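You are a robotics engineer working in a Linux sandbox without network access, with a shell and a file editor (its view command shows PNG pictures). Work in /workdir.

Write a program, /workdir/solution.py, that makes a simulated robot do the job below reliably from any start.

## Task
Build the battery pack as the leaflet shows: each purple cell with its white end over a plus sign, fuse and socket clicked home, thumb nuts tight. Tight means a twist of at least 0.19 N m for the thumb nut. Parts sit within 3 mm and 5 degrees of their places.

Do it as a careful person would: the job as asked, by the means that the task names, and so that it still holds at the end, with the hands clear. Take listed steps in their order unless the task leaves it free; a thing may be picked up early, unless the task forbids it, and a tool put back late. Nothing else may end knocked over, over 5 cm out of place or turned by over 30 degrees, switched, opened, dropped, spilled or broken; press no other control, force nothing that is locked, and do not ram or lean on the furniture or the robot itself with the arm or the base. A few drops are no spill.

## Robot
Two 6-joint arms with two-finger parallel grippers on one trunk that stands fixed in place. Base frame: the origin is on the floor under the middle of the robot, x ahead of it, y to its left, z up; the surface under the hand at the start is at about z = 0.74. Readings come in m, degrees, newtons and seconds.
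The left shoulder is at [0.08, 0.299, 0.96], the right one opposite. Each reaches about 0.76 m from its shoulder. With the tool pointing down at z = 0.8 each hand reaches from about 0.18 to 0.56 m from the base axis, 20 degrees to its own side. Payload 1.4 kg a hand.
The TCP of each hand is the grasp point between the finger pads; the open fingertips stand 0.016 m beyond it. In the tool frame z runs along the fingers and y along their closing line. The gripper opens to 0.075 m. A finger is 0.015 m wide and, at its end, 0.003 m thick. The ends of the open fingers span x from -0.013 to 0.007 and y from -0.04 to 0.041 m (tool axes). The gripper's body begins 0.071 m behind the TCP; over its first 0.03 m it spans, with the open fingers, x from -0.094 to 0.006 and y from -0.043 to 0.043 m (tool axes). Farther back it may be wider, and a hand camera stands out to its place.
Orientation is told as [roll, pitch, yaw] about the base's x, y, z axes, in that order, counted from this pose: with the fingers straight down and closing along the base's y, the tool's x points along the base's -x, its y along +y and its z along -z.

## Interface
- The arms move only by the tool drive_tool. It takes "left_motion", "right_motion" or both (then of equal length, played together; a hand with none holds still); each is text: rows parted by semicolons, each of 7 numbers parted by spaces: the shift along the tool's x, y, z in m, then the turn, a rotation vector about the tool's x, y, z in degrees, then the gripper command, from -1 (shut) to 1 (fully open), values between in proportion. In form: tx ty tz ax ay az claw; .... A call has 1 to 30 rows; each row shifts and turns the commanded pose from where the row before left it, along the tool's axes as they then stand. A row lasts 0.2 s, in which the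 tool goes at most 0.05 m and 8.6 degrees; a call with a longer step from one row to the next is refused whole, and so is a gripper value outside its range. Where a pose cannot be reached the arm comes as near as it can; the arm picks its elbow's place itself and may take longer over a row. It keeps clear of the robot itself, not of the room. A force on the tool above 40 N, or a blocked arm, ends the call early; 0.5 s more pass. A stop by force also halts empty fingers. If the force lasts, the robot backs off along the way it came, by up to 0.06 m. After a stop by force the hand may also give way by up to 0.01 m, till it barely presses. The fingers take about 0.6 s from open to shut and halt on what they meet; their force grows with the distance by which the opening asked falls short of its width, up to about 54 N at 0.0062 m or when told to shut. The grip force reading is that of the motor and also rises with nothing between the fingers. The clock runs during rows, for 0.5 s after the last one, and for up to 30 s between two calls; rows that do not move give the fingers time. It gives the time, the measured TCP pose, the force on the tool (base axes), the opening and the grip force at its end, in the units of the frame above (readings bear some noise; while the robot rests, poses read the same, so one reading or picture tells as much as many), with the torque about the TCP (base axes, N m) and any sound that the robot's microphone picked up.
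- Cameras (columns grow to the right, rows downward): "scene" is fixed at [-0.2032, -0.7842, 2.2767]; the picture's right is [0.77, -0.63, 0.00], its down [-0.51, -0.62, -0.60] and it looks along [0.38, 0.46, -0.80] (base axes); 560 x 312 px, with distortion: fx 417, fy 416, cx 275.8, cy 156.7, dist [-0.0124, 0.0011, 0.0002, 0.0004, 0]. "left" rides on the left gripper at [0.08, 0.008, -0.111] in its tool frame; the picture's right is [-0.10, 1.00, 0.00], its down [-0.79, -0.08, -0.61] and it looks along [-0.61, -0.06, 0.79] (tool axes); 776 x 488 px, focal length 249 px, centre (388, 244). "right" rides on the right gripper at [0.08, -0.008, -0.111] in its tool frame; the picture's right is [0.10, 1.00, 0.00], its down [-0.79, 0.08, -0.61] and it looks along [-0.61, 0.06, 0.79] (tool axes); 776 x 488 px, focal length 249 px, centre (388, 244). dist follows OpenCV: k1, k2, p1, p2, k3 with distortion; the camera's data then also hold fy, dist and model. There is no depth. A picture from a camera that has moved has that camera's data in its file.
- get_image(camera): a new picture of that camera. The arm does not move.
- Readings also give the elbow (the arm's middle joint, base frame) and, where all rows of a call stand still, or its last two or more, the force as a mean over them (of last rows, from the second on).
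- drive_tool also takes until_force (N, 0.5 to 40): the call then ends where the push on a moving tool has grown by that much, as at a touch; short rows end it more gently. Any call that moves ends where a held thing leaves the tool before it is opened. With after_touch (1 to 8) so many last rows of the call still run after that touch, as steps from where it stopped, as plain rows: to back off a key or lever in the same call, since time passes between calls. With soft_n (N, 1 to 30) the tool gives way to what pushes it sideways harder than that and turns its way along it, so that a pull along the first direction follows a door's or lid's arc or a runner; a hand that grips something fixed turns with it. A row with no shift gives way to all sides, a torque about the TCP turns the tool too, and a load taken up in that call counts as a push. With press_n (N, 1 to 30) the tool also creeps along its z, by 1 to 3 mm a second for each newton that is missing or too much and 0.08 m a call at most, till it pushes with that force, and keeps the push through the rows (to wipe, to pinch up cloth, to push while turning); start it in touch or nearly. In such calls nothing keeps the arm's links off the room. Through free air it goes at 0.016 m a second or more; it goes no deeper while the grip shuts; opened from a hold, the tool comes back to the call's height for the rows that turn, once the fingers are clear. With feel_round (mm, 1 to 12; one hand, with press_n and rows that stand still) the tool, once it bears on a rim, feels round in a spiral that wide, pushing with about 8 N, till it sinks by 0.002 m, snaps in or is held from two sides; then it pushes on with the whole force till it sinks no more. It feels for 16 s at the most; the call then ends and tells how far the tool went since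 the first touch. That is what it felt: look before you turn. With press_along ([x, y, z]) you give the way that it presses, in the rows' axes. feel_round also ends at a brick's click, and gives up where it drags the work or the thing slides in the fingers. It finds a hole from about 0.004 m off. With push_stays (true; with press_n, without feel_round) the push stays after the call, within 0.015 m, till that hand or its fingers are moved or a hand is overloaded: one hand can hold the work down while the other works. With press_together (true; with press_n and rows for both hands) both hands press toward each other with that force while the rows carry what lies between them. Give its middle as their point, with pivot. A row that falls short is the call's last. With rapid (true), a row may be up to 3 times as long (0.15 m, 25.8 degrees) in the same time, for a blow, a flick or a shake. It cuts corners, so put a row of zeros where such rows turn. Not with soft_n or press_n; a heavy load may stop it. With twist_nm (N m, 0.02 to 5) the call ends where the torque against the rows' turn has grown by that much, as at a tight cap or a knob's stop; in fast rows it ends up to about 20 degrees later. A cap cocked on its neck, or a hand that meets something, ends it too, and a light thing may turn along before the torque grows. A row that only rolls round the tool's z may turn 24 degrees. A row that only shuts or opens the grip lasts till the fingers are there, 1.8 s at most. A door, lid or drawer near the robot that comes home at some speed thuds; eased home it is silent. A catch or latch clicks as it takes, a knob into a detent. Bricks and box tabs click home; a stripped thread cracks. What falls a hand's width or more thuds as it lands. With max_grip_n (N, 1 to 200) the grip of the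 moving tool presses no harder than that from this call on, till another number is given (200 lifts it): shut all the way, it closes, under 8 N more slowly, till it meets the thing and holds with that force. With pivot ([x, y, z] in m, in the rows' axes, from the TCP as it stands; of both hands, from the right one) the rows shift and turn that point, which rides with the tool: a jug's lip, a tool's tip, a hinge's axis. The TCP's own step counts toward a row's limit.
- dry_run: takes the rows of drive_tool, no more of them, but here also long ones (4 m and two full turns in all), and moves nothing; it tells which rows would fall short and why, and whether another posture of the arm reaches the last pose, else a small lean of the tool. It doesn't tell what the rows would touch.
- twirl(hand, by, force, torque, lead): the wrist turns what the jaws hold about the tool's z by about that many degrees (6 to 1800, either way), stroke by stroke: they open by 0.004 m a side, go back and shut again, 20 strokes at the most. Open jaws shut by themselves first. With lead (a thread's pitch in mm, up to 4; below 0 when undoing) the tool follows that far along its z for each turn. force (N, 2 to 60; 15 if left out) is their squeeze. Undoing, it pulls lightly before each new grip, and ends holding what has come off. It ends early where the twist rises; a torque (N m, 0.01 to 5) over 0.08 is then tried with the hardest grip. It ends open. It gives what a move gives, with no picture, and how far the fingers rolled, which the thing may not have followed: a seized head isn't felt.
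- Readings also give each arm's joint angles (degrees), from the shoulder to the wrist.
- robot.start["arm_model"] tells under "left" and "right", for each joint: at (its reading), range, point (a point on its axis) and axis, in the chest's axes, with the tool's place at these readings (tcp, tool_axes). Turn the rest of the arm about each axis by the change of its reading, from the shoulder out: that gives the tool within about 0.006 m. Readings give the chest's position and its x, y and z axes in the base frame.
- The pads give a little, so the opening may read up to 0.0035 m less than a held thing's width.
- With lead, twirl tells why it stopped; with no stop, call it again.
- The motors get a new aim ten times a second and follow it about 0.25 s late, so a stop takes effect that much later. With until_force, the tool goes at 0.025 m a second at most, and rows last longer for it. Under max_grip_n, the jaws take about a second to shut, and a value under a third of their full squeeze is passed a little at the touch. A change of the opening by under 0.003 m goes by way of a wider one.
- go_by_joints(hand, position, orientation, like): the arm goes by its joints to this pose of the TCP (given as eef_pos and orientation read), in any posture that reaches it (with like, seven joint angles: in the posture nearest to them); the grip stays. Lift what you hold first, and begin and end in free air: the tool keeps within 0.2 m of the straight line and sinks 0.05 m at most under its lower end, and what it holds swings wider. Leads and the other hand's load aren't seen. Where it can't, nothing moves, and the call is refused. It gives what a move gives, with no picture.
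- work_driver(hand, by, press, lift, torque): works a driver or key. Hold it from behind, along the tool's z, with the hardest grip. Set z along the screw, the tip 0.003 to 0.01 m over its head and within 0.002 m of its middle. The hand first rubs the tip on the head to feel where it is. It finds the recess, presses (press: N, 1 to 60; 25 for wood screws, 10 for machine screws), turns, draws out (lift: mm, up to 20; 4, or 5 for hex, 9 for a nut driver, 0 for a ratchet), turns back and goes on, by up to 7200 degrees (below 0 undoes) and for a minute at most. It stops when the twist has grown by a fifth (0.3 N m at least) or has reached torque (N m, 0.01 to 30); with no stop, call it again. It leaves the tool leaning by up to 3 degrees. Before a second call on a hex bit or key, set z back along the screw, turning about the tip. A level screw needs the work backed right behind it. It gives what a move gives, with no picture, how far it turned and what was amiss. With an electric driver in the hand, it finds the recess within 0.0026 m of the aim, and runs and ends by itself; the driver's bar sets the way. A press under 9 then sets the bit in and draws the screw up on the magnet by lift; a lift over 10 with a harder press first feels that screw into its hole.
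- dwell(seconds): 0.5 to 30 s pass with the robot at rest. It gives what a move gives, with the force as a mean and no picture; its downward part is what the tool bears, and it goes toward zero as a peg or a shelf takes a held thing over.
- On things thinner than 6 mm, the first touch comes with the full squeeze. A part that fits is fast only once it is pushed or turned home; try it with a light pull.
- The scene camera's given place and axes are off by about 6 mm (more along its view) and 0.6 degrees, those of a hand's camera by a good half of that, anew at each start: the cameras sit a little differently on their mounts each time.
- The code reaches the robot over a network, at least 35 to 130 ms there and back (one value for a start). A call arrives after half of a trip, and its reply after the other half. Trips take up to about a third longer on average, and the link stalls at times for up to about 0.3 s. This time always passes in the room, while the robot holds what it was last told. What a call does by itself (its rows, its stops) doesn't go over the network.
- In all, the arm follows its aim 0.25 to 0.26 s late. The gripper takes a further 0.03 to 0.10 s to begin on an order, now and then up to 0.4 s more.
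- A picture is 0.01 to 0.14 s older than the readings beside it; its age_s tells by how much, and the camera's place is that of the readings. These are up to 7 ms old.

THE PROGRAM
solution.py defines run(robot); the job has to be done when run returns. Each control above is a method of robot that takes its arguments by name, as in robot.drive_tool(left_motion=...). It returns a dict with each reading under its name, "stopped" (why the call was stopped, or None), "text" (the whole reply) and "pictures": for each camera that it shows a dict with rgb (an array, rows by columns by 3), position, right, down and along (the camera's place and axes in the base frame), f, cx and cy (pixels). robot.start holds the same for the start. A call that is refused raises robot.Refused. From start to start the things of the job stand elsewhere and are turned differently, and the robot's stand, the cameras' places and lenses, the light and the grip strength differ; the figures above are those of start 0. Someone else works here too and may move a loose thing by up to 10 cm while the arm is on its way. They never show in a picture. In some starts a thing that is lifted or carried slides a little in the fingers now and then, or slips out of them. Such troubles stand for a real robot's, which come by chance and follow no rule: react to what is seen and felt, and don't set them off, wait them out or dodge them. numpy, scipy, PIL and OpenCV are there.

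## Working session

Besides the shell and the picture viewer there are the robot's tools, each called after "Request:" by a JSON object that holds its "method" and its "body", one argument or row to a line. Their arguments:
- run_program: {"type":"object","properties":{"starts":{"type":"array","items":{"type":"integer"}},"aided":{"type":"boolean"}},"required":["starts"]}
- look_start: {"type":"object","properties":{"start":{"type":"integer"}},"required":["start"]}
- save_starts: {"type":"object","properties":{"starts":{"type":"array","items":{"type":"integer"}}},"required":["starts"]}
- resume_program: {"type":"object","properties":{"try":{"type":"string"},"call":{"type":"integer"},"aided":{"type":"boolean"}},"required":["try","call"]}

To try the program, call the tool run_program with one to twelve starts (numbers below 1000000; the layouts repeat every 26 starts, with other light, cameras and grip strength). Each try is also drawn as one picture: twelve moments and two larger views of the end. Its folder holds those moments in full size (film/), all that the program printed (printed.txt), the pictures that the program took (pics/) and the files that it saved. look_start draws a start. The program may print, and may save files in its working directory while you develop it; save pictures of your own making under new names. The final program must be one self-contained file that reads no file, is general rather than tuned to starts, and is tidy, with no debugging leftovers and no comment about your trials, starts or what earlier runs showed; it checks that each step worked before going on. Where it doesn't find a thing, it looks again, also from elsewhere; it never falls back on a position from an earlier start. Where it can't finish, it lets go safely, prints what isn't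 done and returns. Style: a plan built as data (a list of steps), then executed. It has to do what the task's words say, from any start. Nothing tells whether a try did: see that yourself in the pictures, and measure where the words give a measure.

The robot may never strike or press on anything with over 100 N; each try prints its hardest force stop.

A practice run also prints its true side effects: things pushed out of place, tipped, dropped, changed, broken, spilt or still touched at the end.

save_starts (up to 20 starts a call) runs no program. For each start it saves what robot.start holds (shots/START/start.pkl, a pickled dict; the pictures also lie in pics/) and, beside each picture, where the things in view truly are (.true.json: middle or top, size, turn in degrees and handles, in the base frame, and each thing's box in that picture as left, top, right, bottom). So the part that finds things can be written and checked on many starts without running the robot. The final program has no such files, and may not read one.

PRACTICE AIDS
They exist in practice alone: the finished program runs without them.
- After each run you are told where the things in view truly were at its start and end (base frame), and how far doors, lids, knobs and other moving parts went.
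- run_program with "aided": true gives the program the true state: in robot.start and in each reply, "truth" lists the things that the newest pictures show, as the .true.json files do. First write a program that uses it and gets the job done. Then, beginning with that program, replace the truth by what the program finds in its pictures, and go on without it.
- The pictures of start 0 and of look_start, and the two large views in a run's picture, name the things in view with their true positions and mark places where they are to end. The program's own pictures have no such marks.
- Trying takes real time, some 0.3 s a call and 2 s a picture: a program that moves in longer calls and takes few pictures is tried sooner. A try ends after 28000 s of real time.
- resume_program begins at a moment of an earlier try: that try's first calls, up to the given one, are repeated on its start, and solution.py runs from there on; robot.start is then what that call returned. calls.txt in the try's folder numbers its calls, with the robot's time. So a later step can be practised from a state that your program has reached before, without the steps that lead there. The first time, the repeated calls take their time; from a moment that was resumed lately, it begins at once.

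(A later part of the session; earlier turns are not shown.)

```bash
cd /workdir/dev; sed -n 1,400p src/k_handle.py
```

```text
from j_plan import *  # dev

# ---------------------------------------------------------------- taking and leaving things

# Where a thing is in the tool's frame, when it is looked at from near by or from high up.
CLOSE_SPOTS = ((60, 0, 10), (50, 0, 50), (30, 0, 100), (0, 0, 170))
HIGH_SPOTS = ((40, 0, 140), (20, 0, 200), (-20, 0, 280))
FAINT_SCORE, FAIR_SCORE = 0.4, 0.5
# The share of its contrast that the housing keeps when it is seen through the lid.
VEIL = 0.3
RUN_UP = 16.0
DRAG = 40.0
GUARD_N = 22.0
PINCH_N = 14.0
HARD_PUSH_N = 35.0
DEPTH_DOUBT = 4.0
PECKS = 22
PITCH = 1.0
STROKE_GAP, STROKE_STEP = 44.0, 5
TURNING_N = 26.0
# The reading at which a nut counts as tight: 0.19 N m, the joints' friction, and a margin.
TIGHT_NM = 0.36


class Load:
    """A thing in a hand.

    grasp: the tool's pose in the thing's frame. held_up: the tool's height when the thing last stuck on top of a seat.
    aside: how far off the aim has to be, by what the thing has met."""

    def __init__(self, arm, thing, grasp, width):
        self.arm, self.thing, self.grasp, self.taken, self.width = arm, thing, grasp, grasp, width
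        self.held_up, self.aside, self.clicks = None, np.zeros(3), arm.clicks
        self.known = stiffness(np.array([2, 2, 1.3]), 1, arm.tool[:3, :3].T) + stiffness(np.array([50, 0.4, 50]), 50)

    @property
    def pose(self):
        return self.arm.tool @ inv(self.grasp)

    @property
    def corners(self):
        """The corners of the thing's bounding box, in the tool's frame."""
        return apply(inv(self.grasp), grid(*self.thing.kind.body.bounds.T))

    @property
    def points(self):
        skin = apply(inv(self.grasp), self.thing.kind.skin[:, :3])
        return np.vstack([np.c_[skin, np.zeros(len(skin))], hand_points(self.width)])

    @property
    def grasps(self):
        return Grasps(self.grasp[None], np.array([self.width]), np.zeros(1))

    @property
    def clicked(self):
        return self.arm.clicks > self.clicks

    @property
    def held(self):
        return max(self.width - 6, 0.8) < self.arm.gap < self.width + 1.8

    def check(self):
        if not self.held:
            raise Trouble("the %s is not in the fingers" % self.thing.kind.name)

    def measure(self, view, others):
        """Updates the grasp from a picture. The thing can slide and turn only between the pads.

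        One picture tells little of depth and of that turn, so it needs a much better fit to be believed in these."""
        tool, shape = view.camera @ inv(self.arm.mount), self.thing.kind.shape
        tip, axes = shift(z=TIP - 4), np.kron(np.eye(2), tool[:3, :3])

        def about_tip(information, at):
            return moved_to(axes @ information @ axes.T, (tool @ tip)[:3, 3], at[:3, 3])

        def attempt(degrees, doubt, slide):
            at = tool @ tip @ turn(Y, degrees) @ inv(tip) @ inv(self.grasp)
            pads = stiffness(np.array([4, 0.4, 4]), np.array([0.7, doubt, 0.7]))
            fit = Fit([view], shape, at, about_tip(pads, at), others, (6, 3.5, 2, 1.5), 400, slide, shaded=True)
            fit.score, change = quality(fit), difference(inv(tool) @ fit.pose, inv(self.grasp))
            fit.merit = fit.score - 0.1 * (doubt > 2) - 0.2 * abs(change[4]) - 0.005 * np.linalg.norm(change[:3])
            return fit

        fits = [attempt(0, 1, 0), attempt(0, 1, 9), attempt(0, 8, 0)]
        if max(fit.score for fit in fits) < 0.75 * self.arm.sharpness:
            fits += [attempt(degrees, 8, 12) for degrees in (-12, 12, -28, 28)]
        best = max(fits, key=lambda fit: fit.merit)
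        before = self.grasp  # dev
        if best.score > 0.35:
            known = self.known if best in fits[:2] else stiffness(np.array([3, 0.4, 3]), np.array([0.7, 25, 0.7]))
            at, sight = tool @ inv(self.taken), np.r_[unit(best.pose[:3, 3] - view.camera[:3, 3]), 0, 0, 0]
            seen = np.linalg.inv(np.linalg.inv(best.information + stiffness(30, 30)) + DEPTH_DOUBT ** 2 * np.outer(sight, sight))
            self.grasp = inv(nudged(at, np.linalg.solve(seen + about_tip(known, at), seen @ difference(best.pose, at)))) @ tool
            self.taken = self.taken if best in fits[:2] else self.grasp
        log("    held", np.round([f.score for f in fits], 2).tolist(), fits.index(best), best.count, *[difference(p, inv(before)) * [1, 1, 1, 57, 57, 57] for p in (inv(tool) @ best.pose, inv(self.grasp))], "gap", self.arm.gap)  # dev
        return best


class Searcher(Lookout):
    """Looks closely at things, and for those that aren't where they were."""

    def __init__(self, robot):
        super().__init__(robot)
        self.load, self.placed, self.searches = None, {}, 0

    def sight_housing(self, arm):
        """A picture, placed by what it shows of the housing. Notes the arm's error as it now stands.

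        Through the lid, the parts that are in the housing show better than the housing itself."""
        def fit_from(offset, shape, others, doubt, reaches):
            guess = shift(*offset) @ arm.error @ self.housing.pose
            prior = moved_to(stiffness(*doubt), arm.tool[:3, 3], guess[:3, 3])
            return Fit([view], shape, guess, prior, others + held, reaches, 700 if shape is HOUSING else 900)

        view, thing = arm.look(), self.load and self.load.thing
        held, fits = [(thing.kind.shape, self.load.pose)] if thing else [], []
        if thing and thing.kind is LID:
            view.contrast = VEIL
            inside = [solid.moved(inv(self.housing.pose) @ part.pose) for part in self.placed for solid in part.kind.shape.solids]
            fits.append(fit_from((0, 0), Shape(HOUSING.solids + inside), [], (2.5, 0.5), (5, 3, 2, 1.5)))
        else:
            others = [(shape, arm.error @ at) for shape, at in self.scene.around(self.housing.place, 180, [self.housing, thing])]
            for offset in ((0, 0), (4, 0), (-4, 0), (0, 5), (0, -5)):
                fits.append(fit_from(offset, HOUSING, others, (3, 0.6), (7, 4, 2.5, 1.5)))
                if fits[-1].share > 0.6 * arm.sharpness:
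                    break
        fit = max(fits, key=lambda fit: fit.share)
        if fit.support > 60 and fit.share > 0.4 * arm.sharpness:
            arm.error = fit.pose @ inv(self.housing.pose)
        log("    housing", fit.share, fit.count, len(fits), "err", difference(arm.error @ arm.tool, arm.tool) * [1, 1, 1, 57, 57, 57])  # dev
        view.fit = fit; fit.pose = inv(arm.error) @ fit.pose  # dev
        view.camera, view.contrast = inv(arm.error) @ view.camera, 1.0
        return view

    def views_of(self, place, count, spots):
        """Pictures of a place from different sides, by the arm that is best placed."""
        offers = []
        for arm in self.arms:
            joints, cameras = self.scene.viewpoints(arm, place, spots)
            if len(joints):
                ways = cameras[:, :3, 3] - place
                costs = np.log(np.linalg.norm(ways, axis=1)) + 2.5 * np.maximum(0.72 - unit(ways)[:, 2], 0)
                offers.append((np.sort(costs)[:25].mean() - 0.02 * np.log(len(costs)) - 0.05 * (arm is self.working),
                               arm, joints, unit(ways), costs))
        if not offers:
            return []
        _, arm, joints, ways, costs = min(offers, key=lambda offer: offer[0])
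        views = []
        for _ in range(2 * count):
            i = (costs + np.abs(joints - arm.joints).max(1) / 500).argmin()
            costs = costs + 0.8 * np.exp(-np.sum((ways - ways[i]) ** 2, 1) / 0.35)
            with contextlib.suppress(Blocked):
                self.go(arm, joints[i])
                arm.error = np.eye(4)
                views.append(self.sight_housing(arm) if self.over_housing(place) else arm.look())
            if len(views) == count:
                break
        return views

    def over_housing(self, place):
        return self.housing.distance([[*place[:2], JIG_LIFT]])[0] < 0

    def match(self, thing, views, area, hints=()):
        """Takes for the thing's pose the one that fits the views best: a hint, or one anywhere in the area.

        If none fits and there is no hint, takes the one that would account for most of what is left over."""
        def options():
            yield from (Thing(thing.kind, at) for at in hints)
            level = guesses(scene, Overhead(views, *area), thing.kind, 1)
            yield from level[:2]
            leads.extend(itertools.islice(hunt(scene, views, thing.kind, *area), 5))
            yield from leads + level[2:]

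        scene, leads = copy.copy(self.scene), []
        scene.things = [other for other in scene.things if other is not thing]
        fits = [other for other in rate(scene, views, options(), 1, 10) if not clash(other, scene.things)] if views else []
        best = max(fits, key=lambda other: other.score, default=Thing(thing.kind, thing.pose))
        log("  match", thing.kind.name, thing.score, "->", np.round([f.score for f in fits], 2).tolist(), difference(best.pose, thing.pose) * [1, 1, 1, 57, 57, 57])  # dev
        [show("match %.2f" % best.score, v, best.place, 20 + 0.5 * thing.kind.size.max(), [(Edges(v, thing.kind.shape, best.pose, scene.around(best.place, 100), 300), best.pose)]) for v in best_views(views, best.place, 3)]  # dev
        if best.score > FAINT_SCORE:
            thing.pose = best.pose
        elif leads and not hints:
            thing.pose = leads[0].pose
        thing.score = best.score
        return best.score

    def close_views(self, thing):
        return self.views_of(thing.place, 3, np.add(CLOSE_SPOTS, np.multiply((-35, 0, 50), thing.kind.size.max() > 100)))

    def look_closely(self, thing, views=None):
        """Looks at a thing's place from near by. Gives how well the thing is seen there."""
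        reach = 35 + thing.kind.size.max() / 2
        return self.match(thing, views or self.close_views(thing), (thing.place - reach, thing.place + reach), [thing.pose])

    def search(self, thing):
        """Looks for a thing round its last place, then over the whole bench; each time also closely, where it seems to be."""
        if thing in self.scene.things:
            self.match(thing, self.views_of(thing.place * [1, 1, 0], 5, HIGH_SPOTS), (thing.place - 220, thing.place + 220))
            if self.look_closely(thing) > FAIR_SCORE:
                return
            self.scene.things.remove(thing)
        self.searches += 1
        views = [view for arm in sorted(self.arms, key=lambda arm: arm is not self.working) for view in self.sweep(
            arm, NEAR_ROWS + FAR_ROWS, 70 * np.sin(2 * self.searches))]
        enough = FAINT_SCORE if self.match(thing, views, self.area) > FAINT_SCORE else FAIR_SCORE
        self.scene.things.append(thing)
        if self.look_closely(thing) < enough:
            self.scene.things.remove(thing)
            raise Missing("the %s is not to be found" % thing.kind.name)

    def make_sure(self, thing):
        """Finds out just how a thing lies, wherever it is."""
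        before, score = thing.pose, thing.score > FAINT_SCORE and self.look_closely(thing)
        if score < (FAINT_SCORE if max(spread(before, thing.pose, thing.kind.body.corners)) < 7 else FAIR_SCORE):
            self.search(thing)
        thing.sure = True


class Handler(Searcher):
    """Takes things, leaves them, presses and screws them."""

    def hover(self, arm, tool, opening=None):
        """Comes down to a tool pose from wherever the arm is: with its load, or with its fingers that wide."""
        above = self.scene.raised(arm, arm.model.clip(arm.joints_for(tool)), tool[2, 3] + RUN_UP)
        if self.load:
            self.go(arm, above, 0, self.load.points, [self.load.thing])
        else:
            self.go(arm, above, opening)
        arm.error = np.eye(4)
        if not arm.glide(tool):
            raise Trouble("the hand met something: %s" % arm.stopped)
        arm.learn_lag(0.8)

    @staticmethod
    def settle(arm, tool, points, within, up=Z):
        """Comes to a tool pose exactly. The joints stick, so each try comes down anew and mends the last one's miss."""
        for _ in range(2):
            if not (arm.glide(shift(*RUN_UP * up) @ tool, 12) and arm.glide(tool, until_force=GUARD_N)):
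                raise Trouble("the hand met something: %s" % arm.stopped)
            arm.learn_lag(0.7)
            sideways, height = spread(arm.tool, tool, points)
            log("    settle", sideways, height)  # dev
            if sideways < within and height < 2.5 * within:
                break

    @staticmethod
    def back_off(arm, height=HOVER):
        arm.glide(shift(*height * away(arm.meant)) @ arm.meant)

    # ------------------------------------------------------------ taking

    def take(self, move):
        arm, thing, kind = move.arm, move.thing, move.thing.kind
        tool = thing.pose @ move.turned @ move.grasp
        thing.tried.append(tool)
        tips = grid((-5, 5), (-move.opening / 2, move.opening / 2), TIP)
        self.hover(arm, shift(*HOVER * away(tool)) @ tool, move.opening)
        view, thing.sure = arm.look(), False
        fit = locate(self.scene, thing, [view], 4, 4, False, 1.0, 0.4)
        change = difference(fit.pose, thing.pose)
        log("    hover", fit.score, fit.share, fit.count, change * [1, 1, 1, 57, 57, 57])  # dev
        show("hover %.2f" % fit.score, view, tool[:3, 3] + 12 * tool[:3, 2], 15 + 0.4 * kind.size.max(), [(fit.edges[0], fit.own[0])])  # dev
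        faint = fit.score < FAINT_SCORE and fit.share < 0.55 * arm.sharpness * 0.7 ** min(thing.failures, 2)
        if faint or np.linalg.norm(change[:3]) > 10:
            thing.score = fit.score
            raise Trouble("the %s is not where it was" % kind.name)
        if kind is SOCKET and np.linalg.norm(change[3:]) > 1:
            thing.pose = fit.pose
            raise Trouble("the socket lies another way round")
        tool = same_way_round(kind, fit.pose, thing.pose) @ move.turned @ move.grasp
        self.settle(arm, shift(*14 * away(tool)) @ tool, tips, 0.25 * (move.opening - move.width) / 2, away(tool))
        arm.glide(tool, until_force=GUARD_N)
        log("    down", difference(arm.tool, tool) * [1, 1, 1, 57, 57, 57], arm.force)  # dev
        if arm.tool[2, 3] - tool[2, 3] > 4:
            self.back_off(arm)
            raise Trouble("the fingers don't get round the %s" % kind.name)
        miss = (inv(tool) @ arm.tool)[:3, 3]
        if move.askew and kind in PLATES:
            arm.grip(0, max_grip_n=PINCH_N)
            log("    pinch", arm.gap)  # dev
            arm.glide(shift(z=14) @ tool, 5, until_force=GUARD_N)
            log("    pinch", arm.gap, arm.force)  # dev
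        arm.grip(0, max_grip_n=200)
        log("    gap", arm.gap, "of", move.width)  # dev
        if not move.askew and arm.gap > move.width + 0.8:
            arm.grip(move.opening)
            arm.glide(shift(z=2.5) @ arm.meant)
            miss = (inv(tool) @ arm.tool)[:3, 3] / 2
            arm.grip(0)
            log("    again gap", arm.gap, "of", move.width, miss)  # dev
        self.load = Load(arm, thing, shift(*move.grasp[:3, [0, 2]] @ miss[[0, 2]]) @ move.grasp, move.width)
        if not (move.askew or self.load.held):
            self.let_go(move.opening)
            raise Trouble("the fingers did not get hold of the %s" % kind.name)
        self.back_off(arm)
        self.load.check()

    # ------------------------------------------------------------ leaving

    def choose_release(self, station, costs=0.0):
        """The best of a station's poses to let the load go in, counting further costs; and how far to open there."""
        station.costs[0, :, 0] += costs
        station.check_best(0, 0)
        if station.least[0, 0] == np.inf:
            raise Trouble("the %s can't be set down as it is held" % self.load.thing.kind.name)
        p = station.costs[0, :, 0].argmin()
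        return station.poses[p], station.checked[p, 0]

    def let_go(self, opening, aside=None):
        """Opens the fingers, moves them aside if told to, and lifts them."""
        load, self.load = self.load, None
        load.thing.pose = inv(load.arm.error) @ load.pose
        load.arm.grip(opening)
        if aside is not None:
            load.arm.glide(shift(*aside) @ load.arm.meant, 3, until_force=GUARD_N)
        self.back_off(load.arm)

    def touch_down(self):
        """Lowers the load, if it is still held, till it meets what is under it."""
        load, arm = self.load, self.load.arm
        if arm.gap > 0.8:
            arm.glide(shift(z=-apply(arm.tool, load.points[:, :3])[:, 2].min()) @ arm.tool, 6, until_force=8)

    def put_away(self, planned=None):
        """Leaves the load at a spare place: the planned one if it can; at the worst where it was."""
        def choose():
            station = Station(self.scene, [arm], load.grasps, poses, costs, LEAVING_MARGINS, [load.thing], leeway=0.7)
            return self.choose_release(station)[0]

        load, arm, kind = self.load, self.load.arm, self.load.thing.kind
        poses, costs = spare_places(self.scene, load.thing, load.pose, (load.pose if planned is None else planned)[:3, 3])
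        was_easy = lies_level(load.thing) and not self.over_housing(load.thing.place)
        poses = np.r_[poses, load.thing.pose @ kind.twins]
        costs = np.r_[costs, np.full(len(kind.twins), 8 if was_easy else 25)]
        if planned is not None:
            poses, costs = np.r_[poses, [planned]], np.r_[costs, -6 - 12 * self.over_housing(planned[:3, 3])]
        at = choose()
        for _ in range(2):
            self.hover(arm, shift(z=HOVER) @ at @ load.grasp)
            load.check()
            view = arm.look()
            fit = load.measure(view, self.scene.behind(load.thing, at[:3, 3], 100))
            show("spare %.2f" % fit.score, view, load.pose[:3, 3], 20 + 0.5 * kind.size.max(), [(fit.edges[0], fit.pose)])  # dev
            if max(spread(load.pose, shift(z=HOVER) @ at, kind.body.corners)) < 10:
                break
            at = choose()
        arm.glide(shift(z=-0.5) @ at @ load.grasp, 6, until_force=GUARD_N)
        self.let_go(min(load.width + 9, FULL_GAP))
        load.thing.pose = squared_up(kind, at)
        load.thing.sure = lies_level(load.thing)

    def measure_load(self, seat):
        """Looks at the load and the housing together. Gives the load's pose in the scene."""
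        load, arm = self.load, self.load.arm
        load.check()
        view = self.sight_housing(arm)
        fit = load.measure(view, self.scene.behind(load.thing, seat.place, 60 + seat.kind.size.max() / 2))
        show("load %.2f h%.2f" % (fit.score, view.fit.share), view, apply(inv(arm.error) @ arm.tool, (0, 0, 20)), 35 + 0.25 * seat.kind.size.max(), [(fit.edges[0], fit.pose), (view.fit.edges[0], view.fit.pose)])  # dev
        HOOKS["meas"](self, seat, fit, view)  # dev
        return inv(arm.error) @ load.pose

    def choose_way(self, seat, release):
        """The way in that suits the hand best, and has failed least."""
        load, costs = self.load, []
        for way in seat.ways:
            tools = seat.stops(release, way)[:-1] @ load.grasp
            room = self.scene.clearance(tools, hand_points(load.width), [load.thing]).min()
            costs.append(effort(self.scene, load.arm, tools).max() / 2 + 2 * max(1 - room, 0))
        costs[-1] = min(costs[-1], 10)
        log("    ways", np.round(costs, 1).tolist(), len(seat.failed))  # dev
        return seat.ways[np.argmin(np.add(costs, [seat.handicap(way) for way in seat.ways]))]

    def line_up(self, seat):
        """Brings the load to the start of a way in. Gives the way, the pose to let go in, and how far to open there."""
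        def target():
            roomy = Target(self.scene, [arm], load.grasps, seat, [load.thing], 0.7)
            return roomy if best_grasp(roomy)[0] < np.inf else Target(self.scene, [arm], load.grasps, seat, [load.thing], 2.5)

        load, arm = self.load, self.load.arm
        release, opening = self.choose_release(target())
        way = self.choose_way(seat, release)
        within = 2.4 if len(way) > 2 else 1.0 + seat.kind.size.max() / 300
        self.hover(arm, seat.stops(release, way)[0] @ load.grasp)
        for attempt in range(4):
            now = self.measure_load(seat)
            apart = np.linalg.norm(difference(seat.options()[0], release) * [1, 1, 0, 30, 30, 30], axis=1)
            release, opening = self.choose_release(target(), np.minimum(apart, 1) + apart / 10)
            first = seat.stops(release, way)[0]
            miss = spread(now, first, seat.kind.body.corners)
            log("  line-up", miss[0], miss[1], "release", difference(release, seat.home(release)) * [1, 1, 1, 57, 57, 57], opening)  # dev
            if miss[0] < within * (1 + attempt / 3) and miss[1] < 4 or attempt == 3 and max(miss) < 8:
                return way, release, opening
            if miss[0] > 15:
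                self.hover(arm, first @ load.grasp)
            else:
                self.settle(arm, arm.error @ first @ load.grasp, load.corners, within)
        raise Trouble("the %s can't be lined up" % seat.name)

    def wiggle(self, reach, degrees, depth=4.0):
        """Bears down lightly on what the load has met, and moves it round in widening loops."""
```

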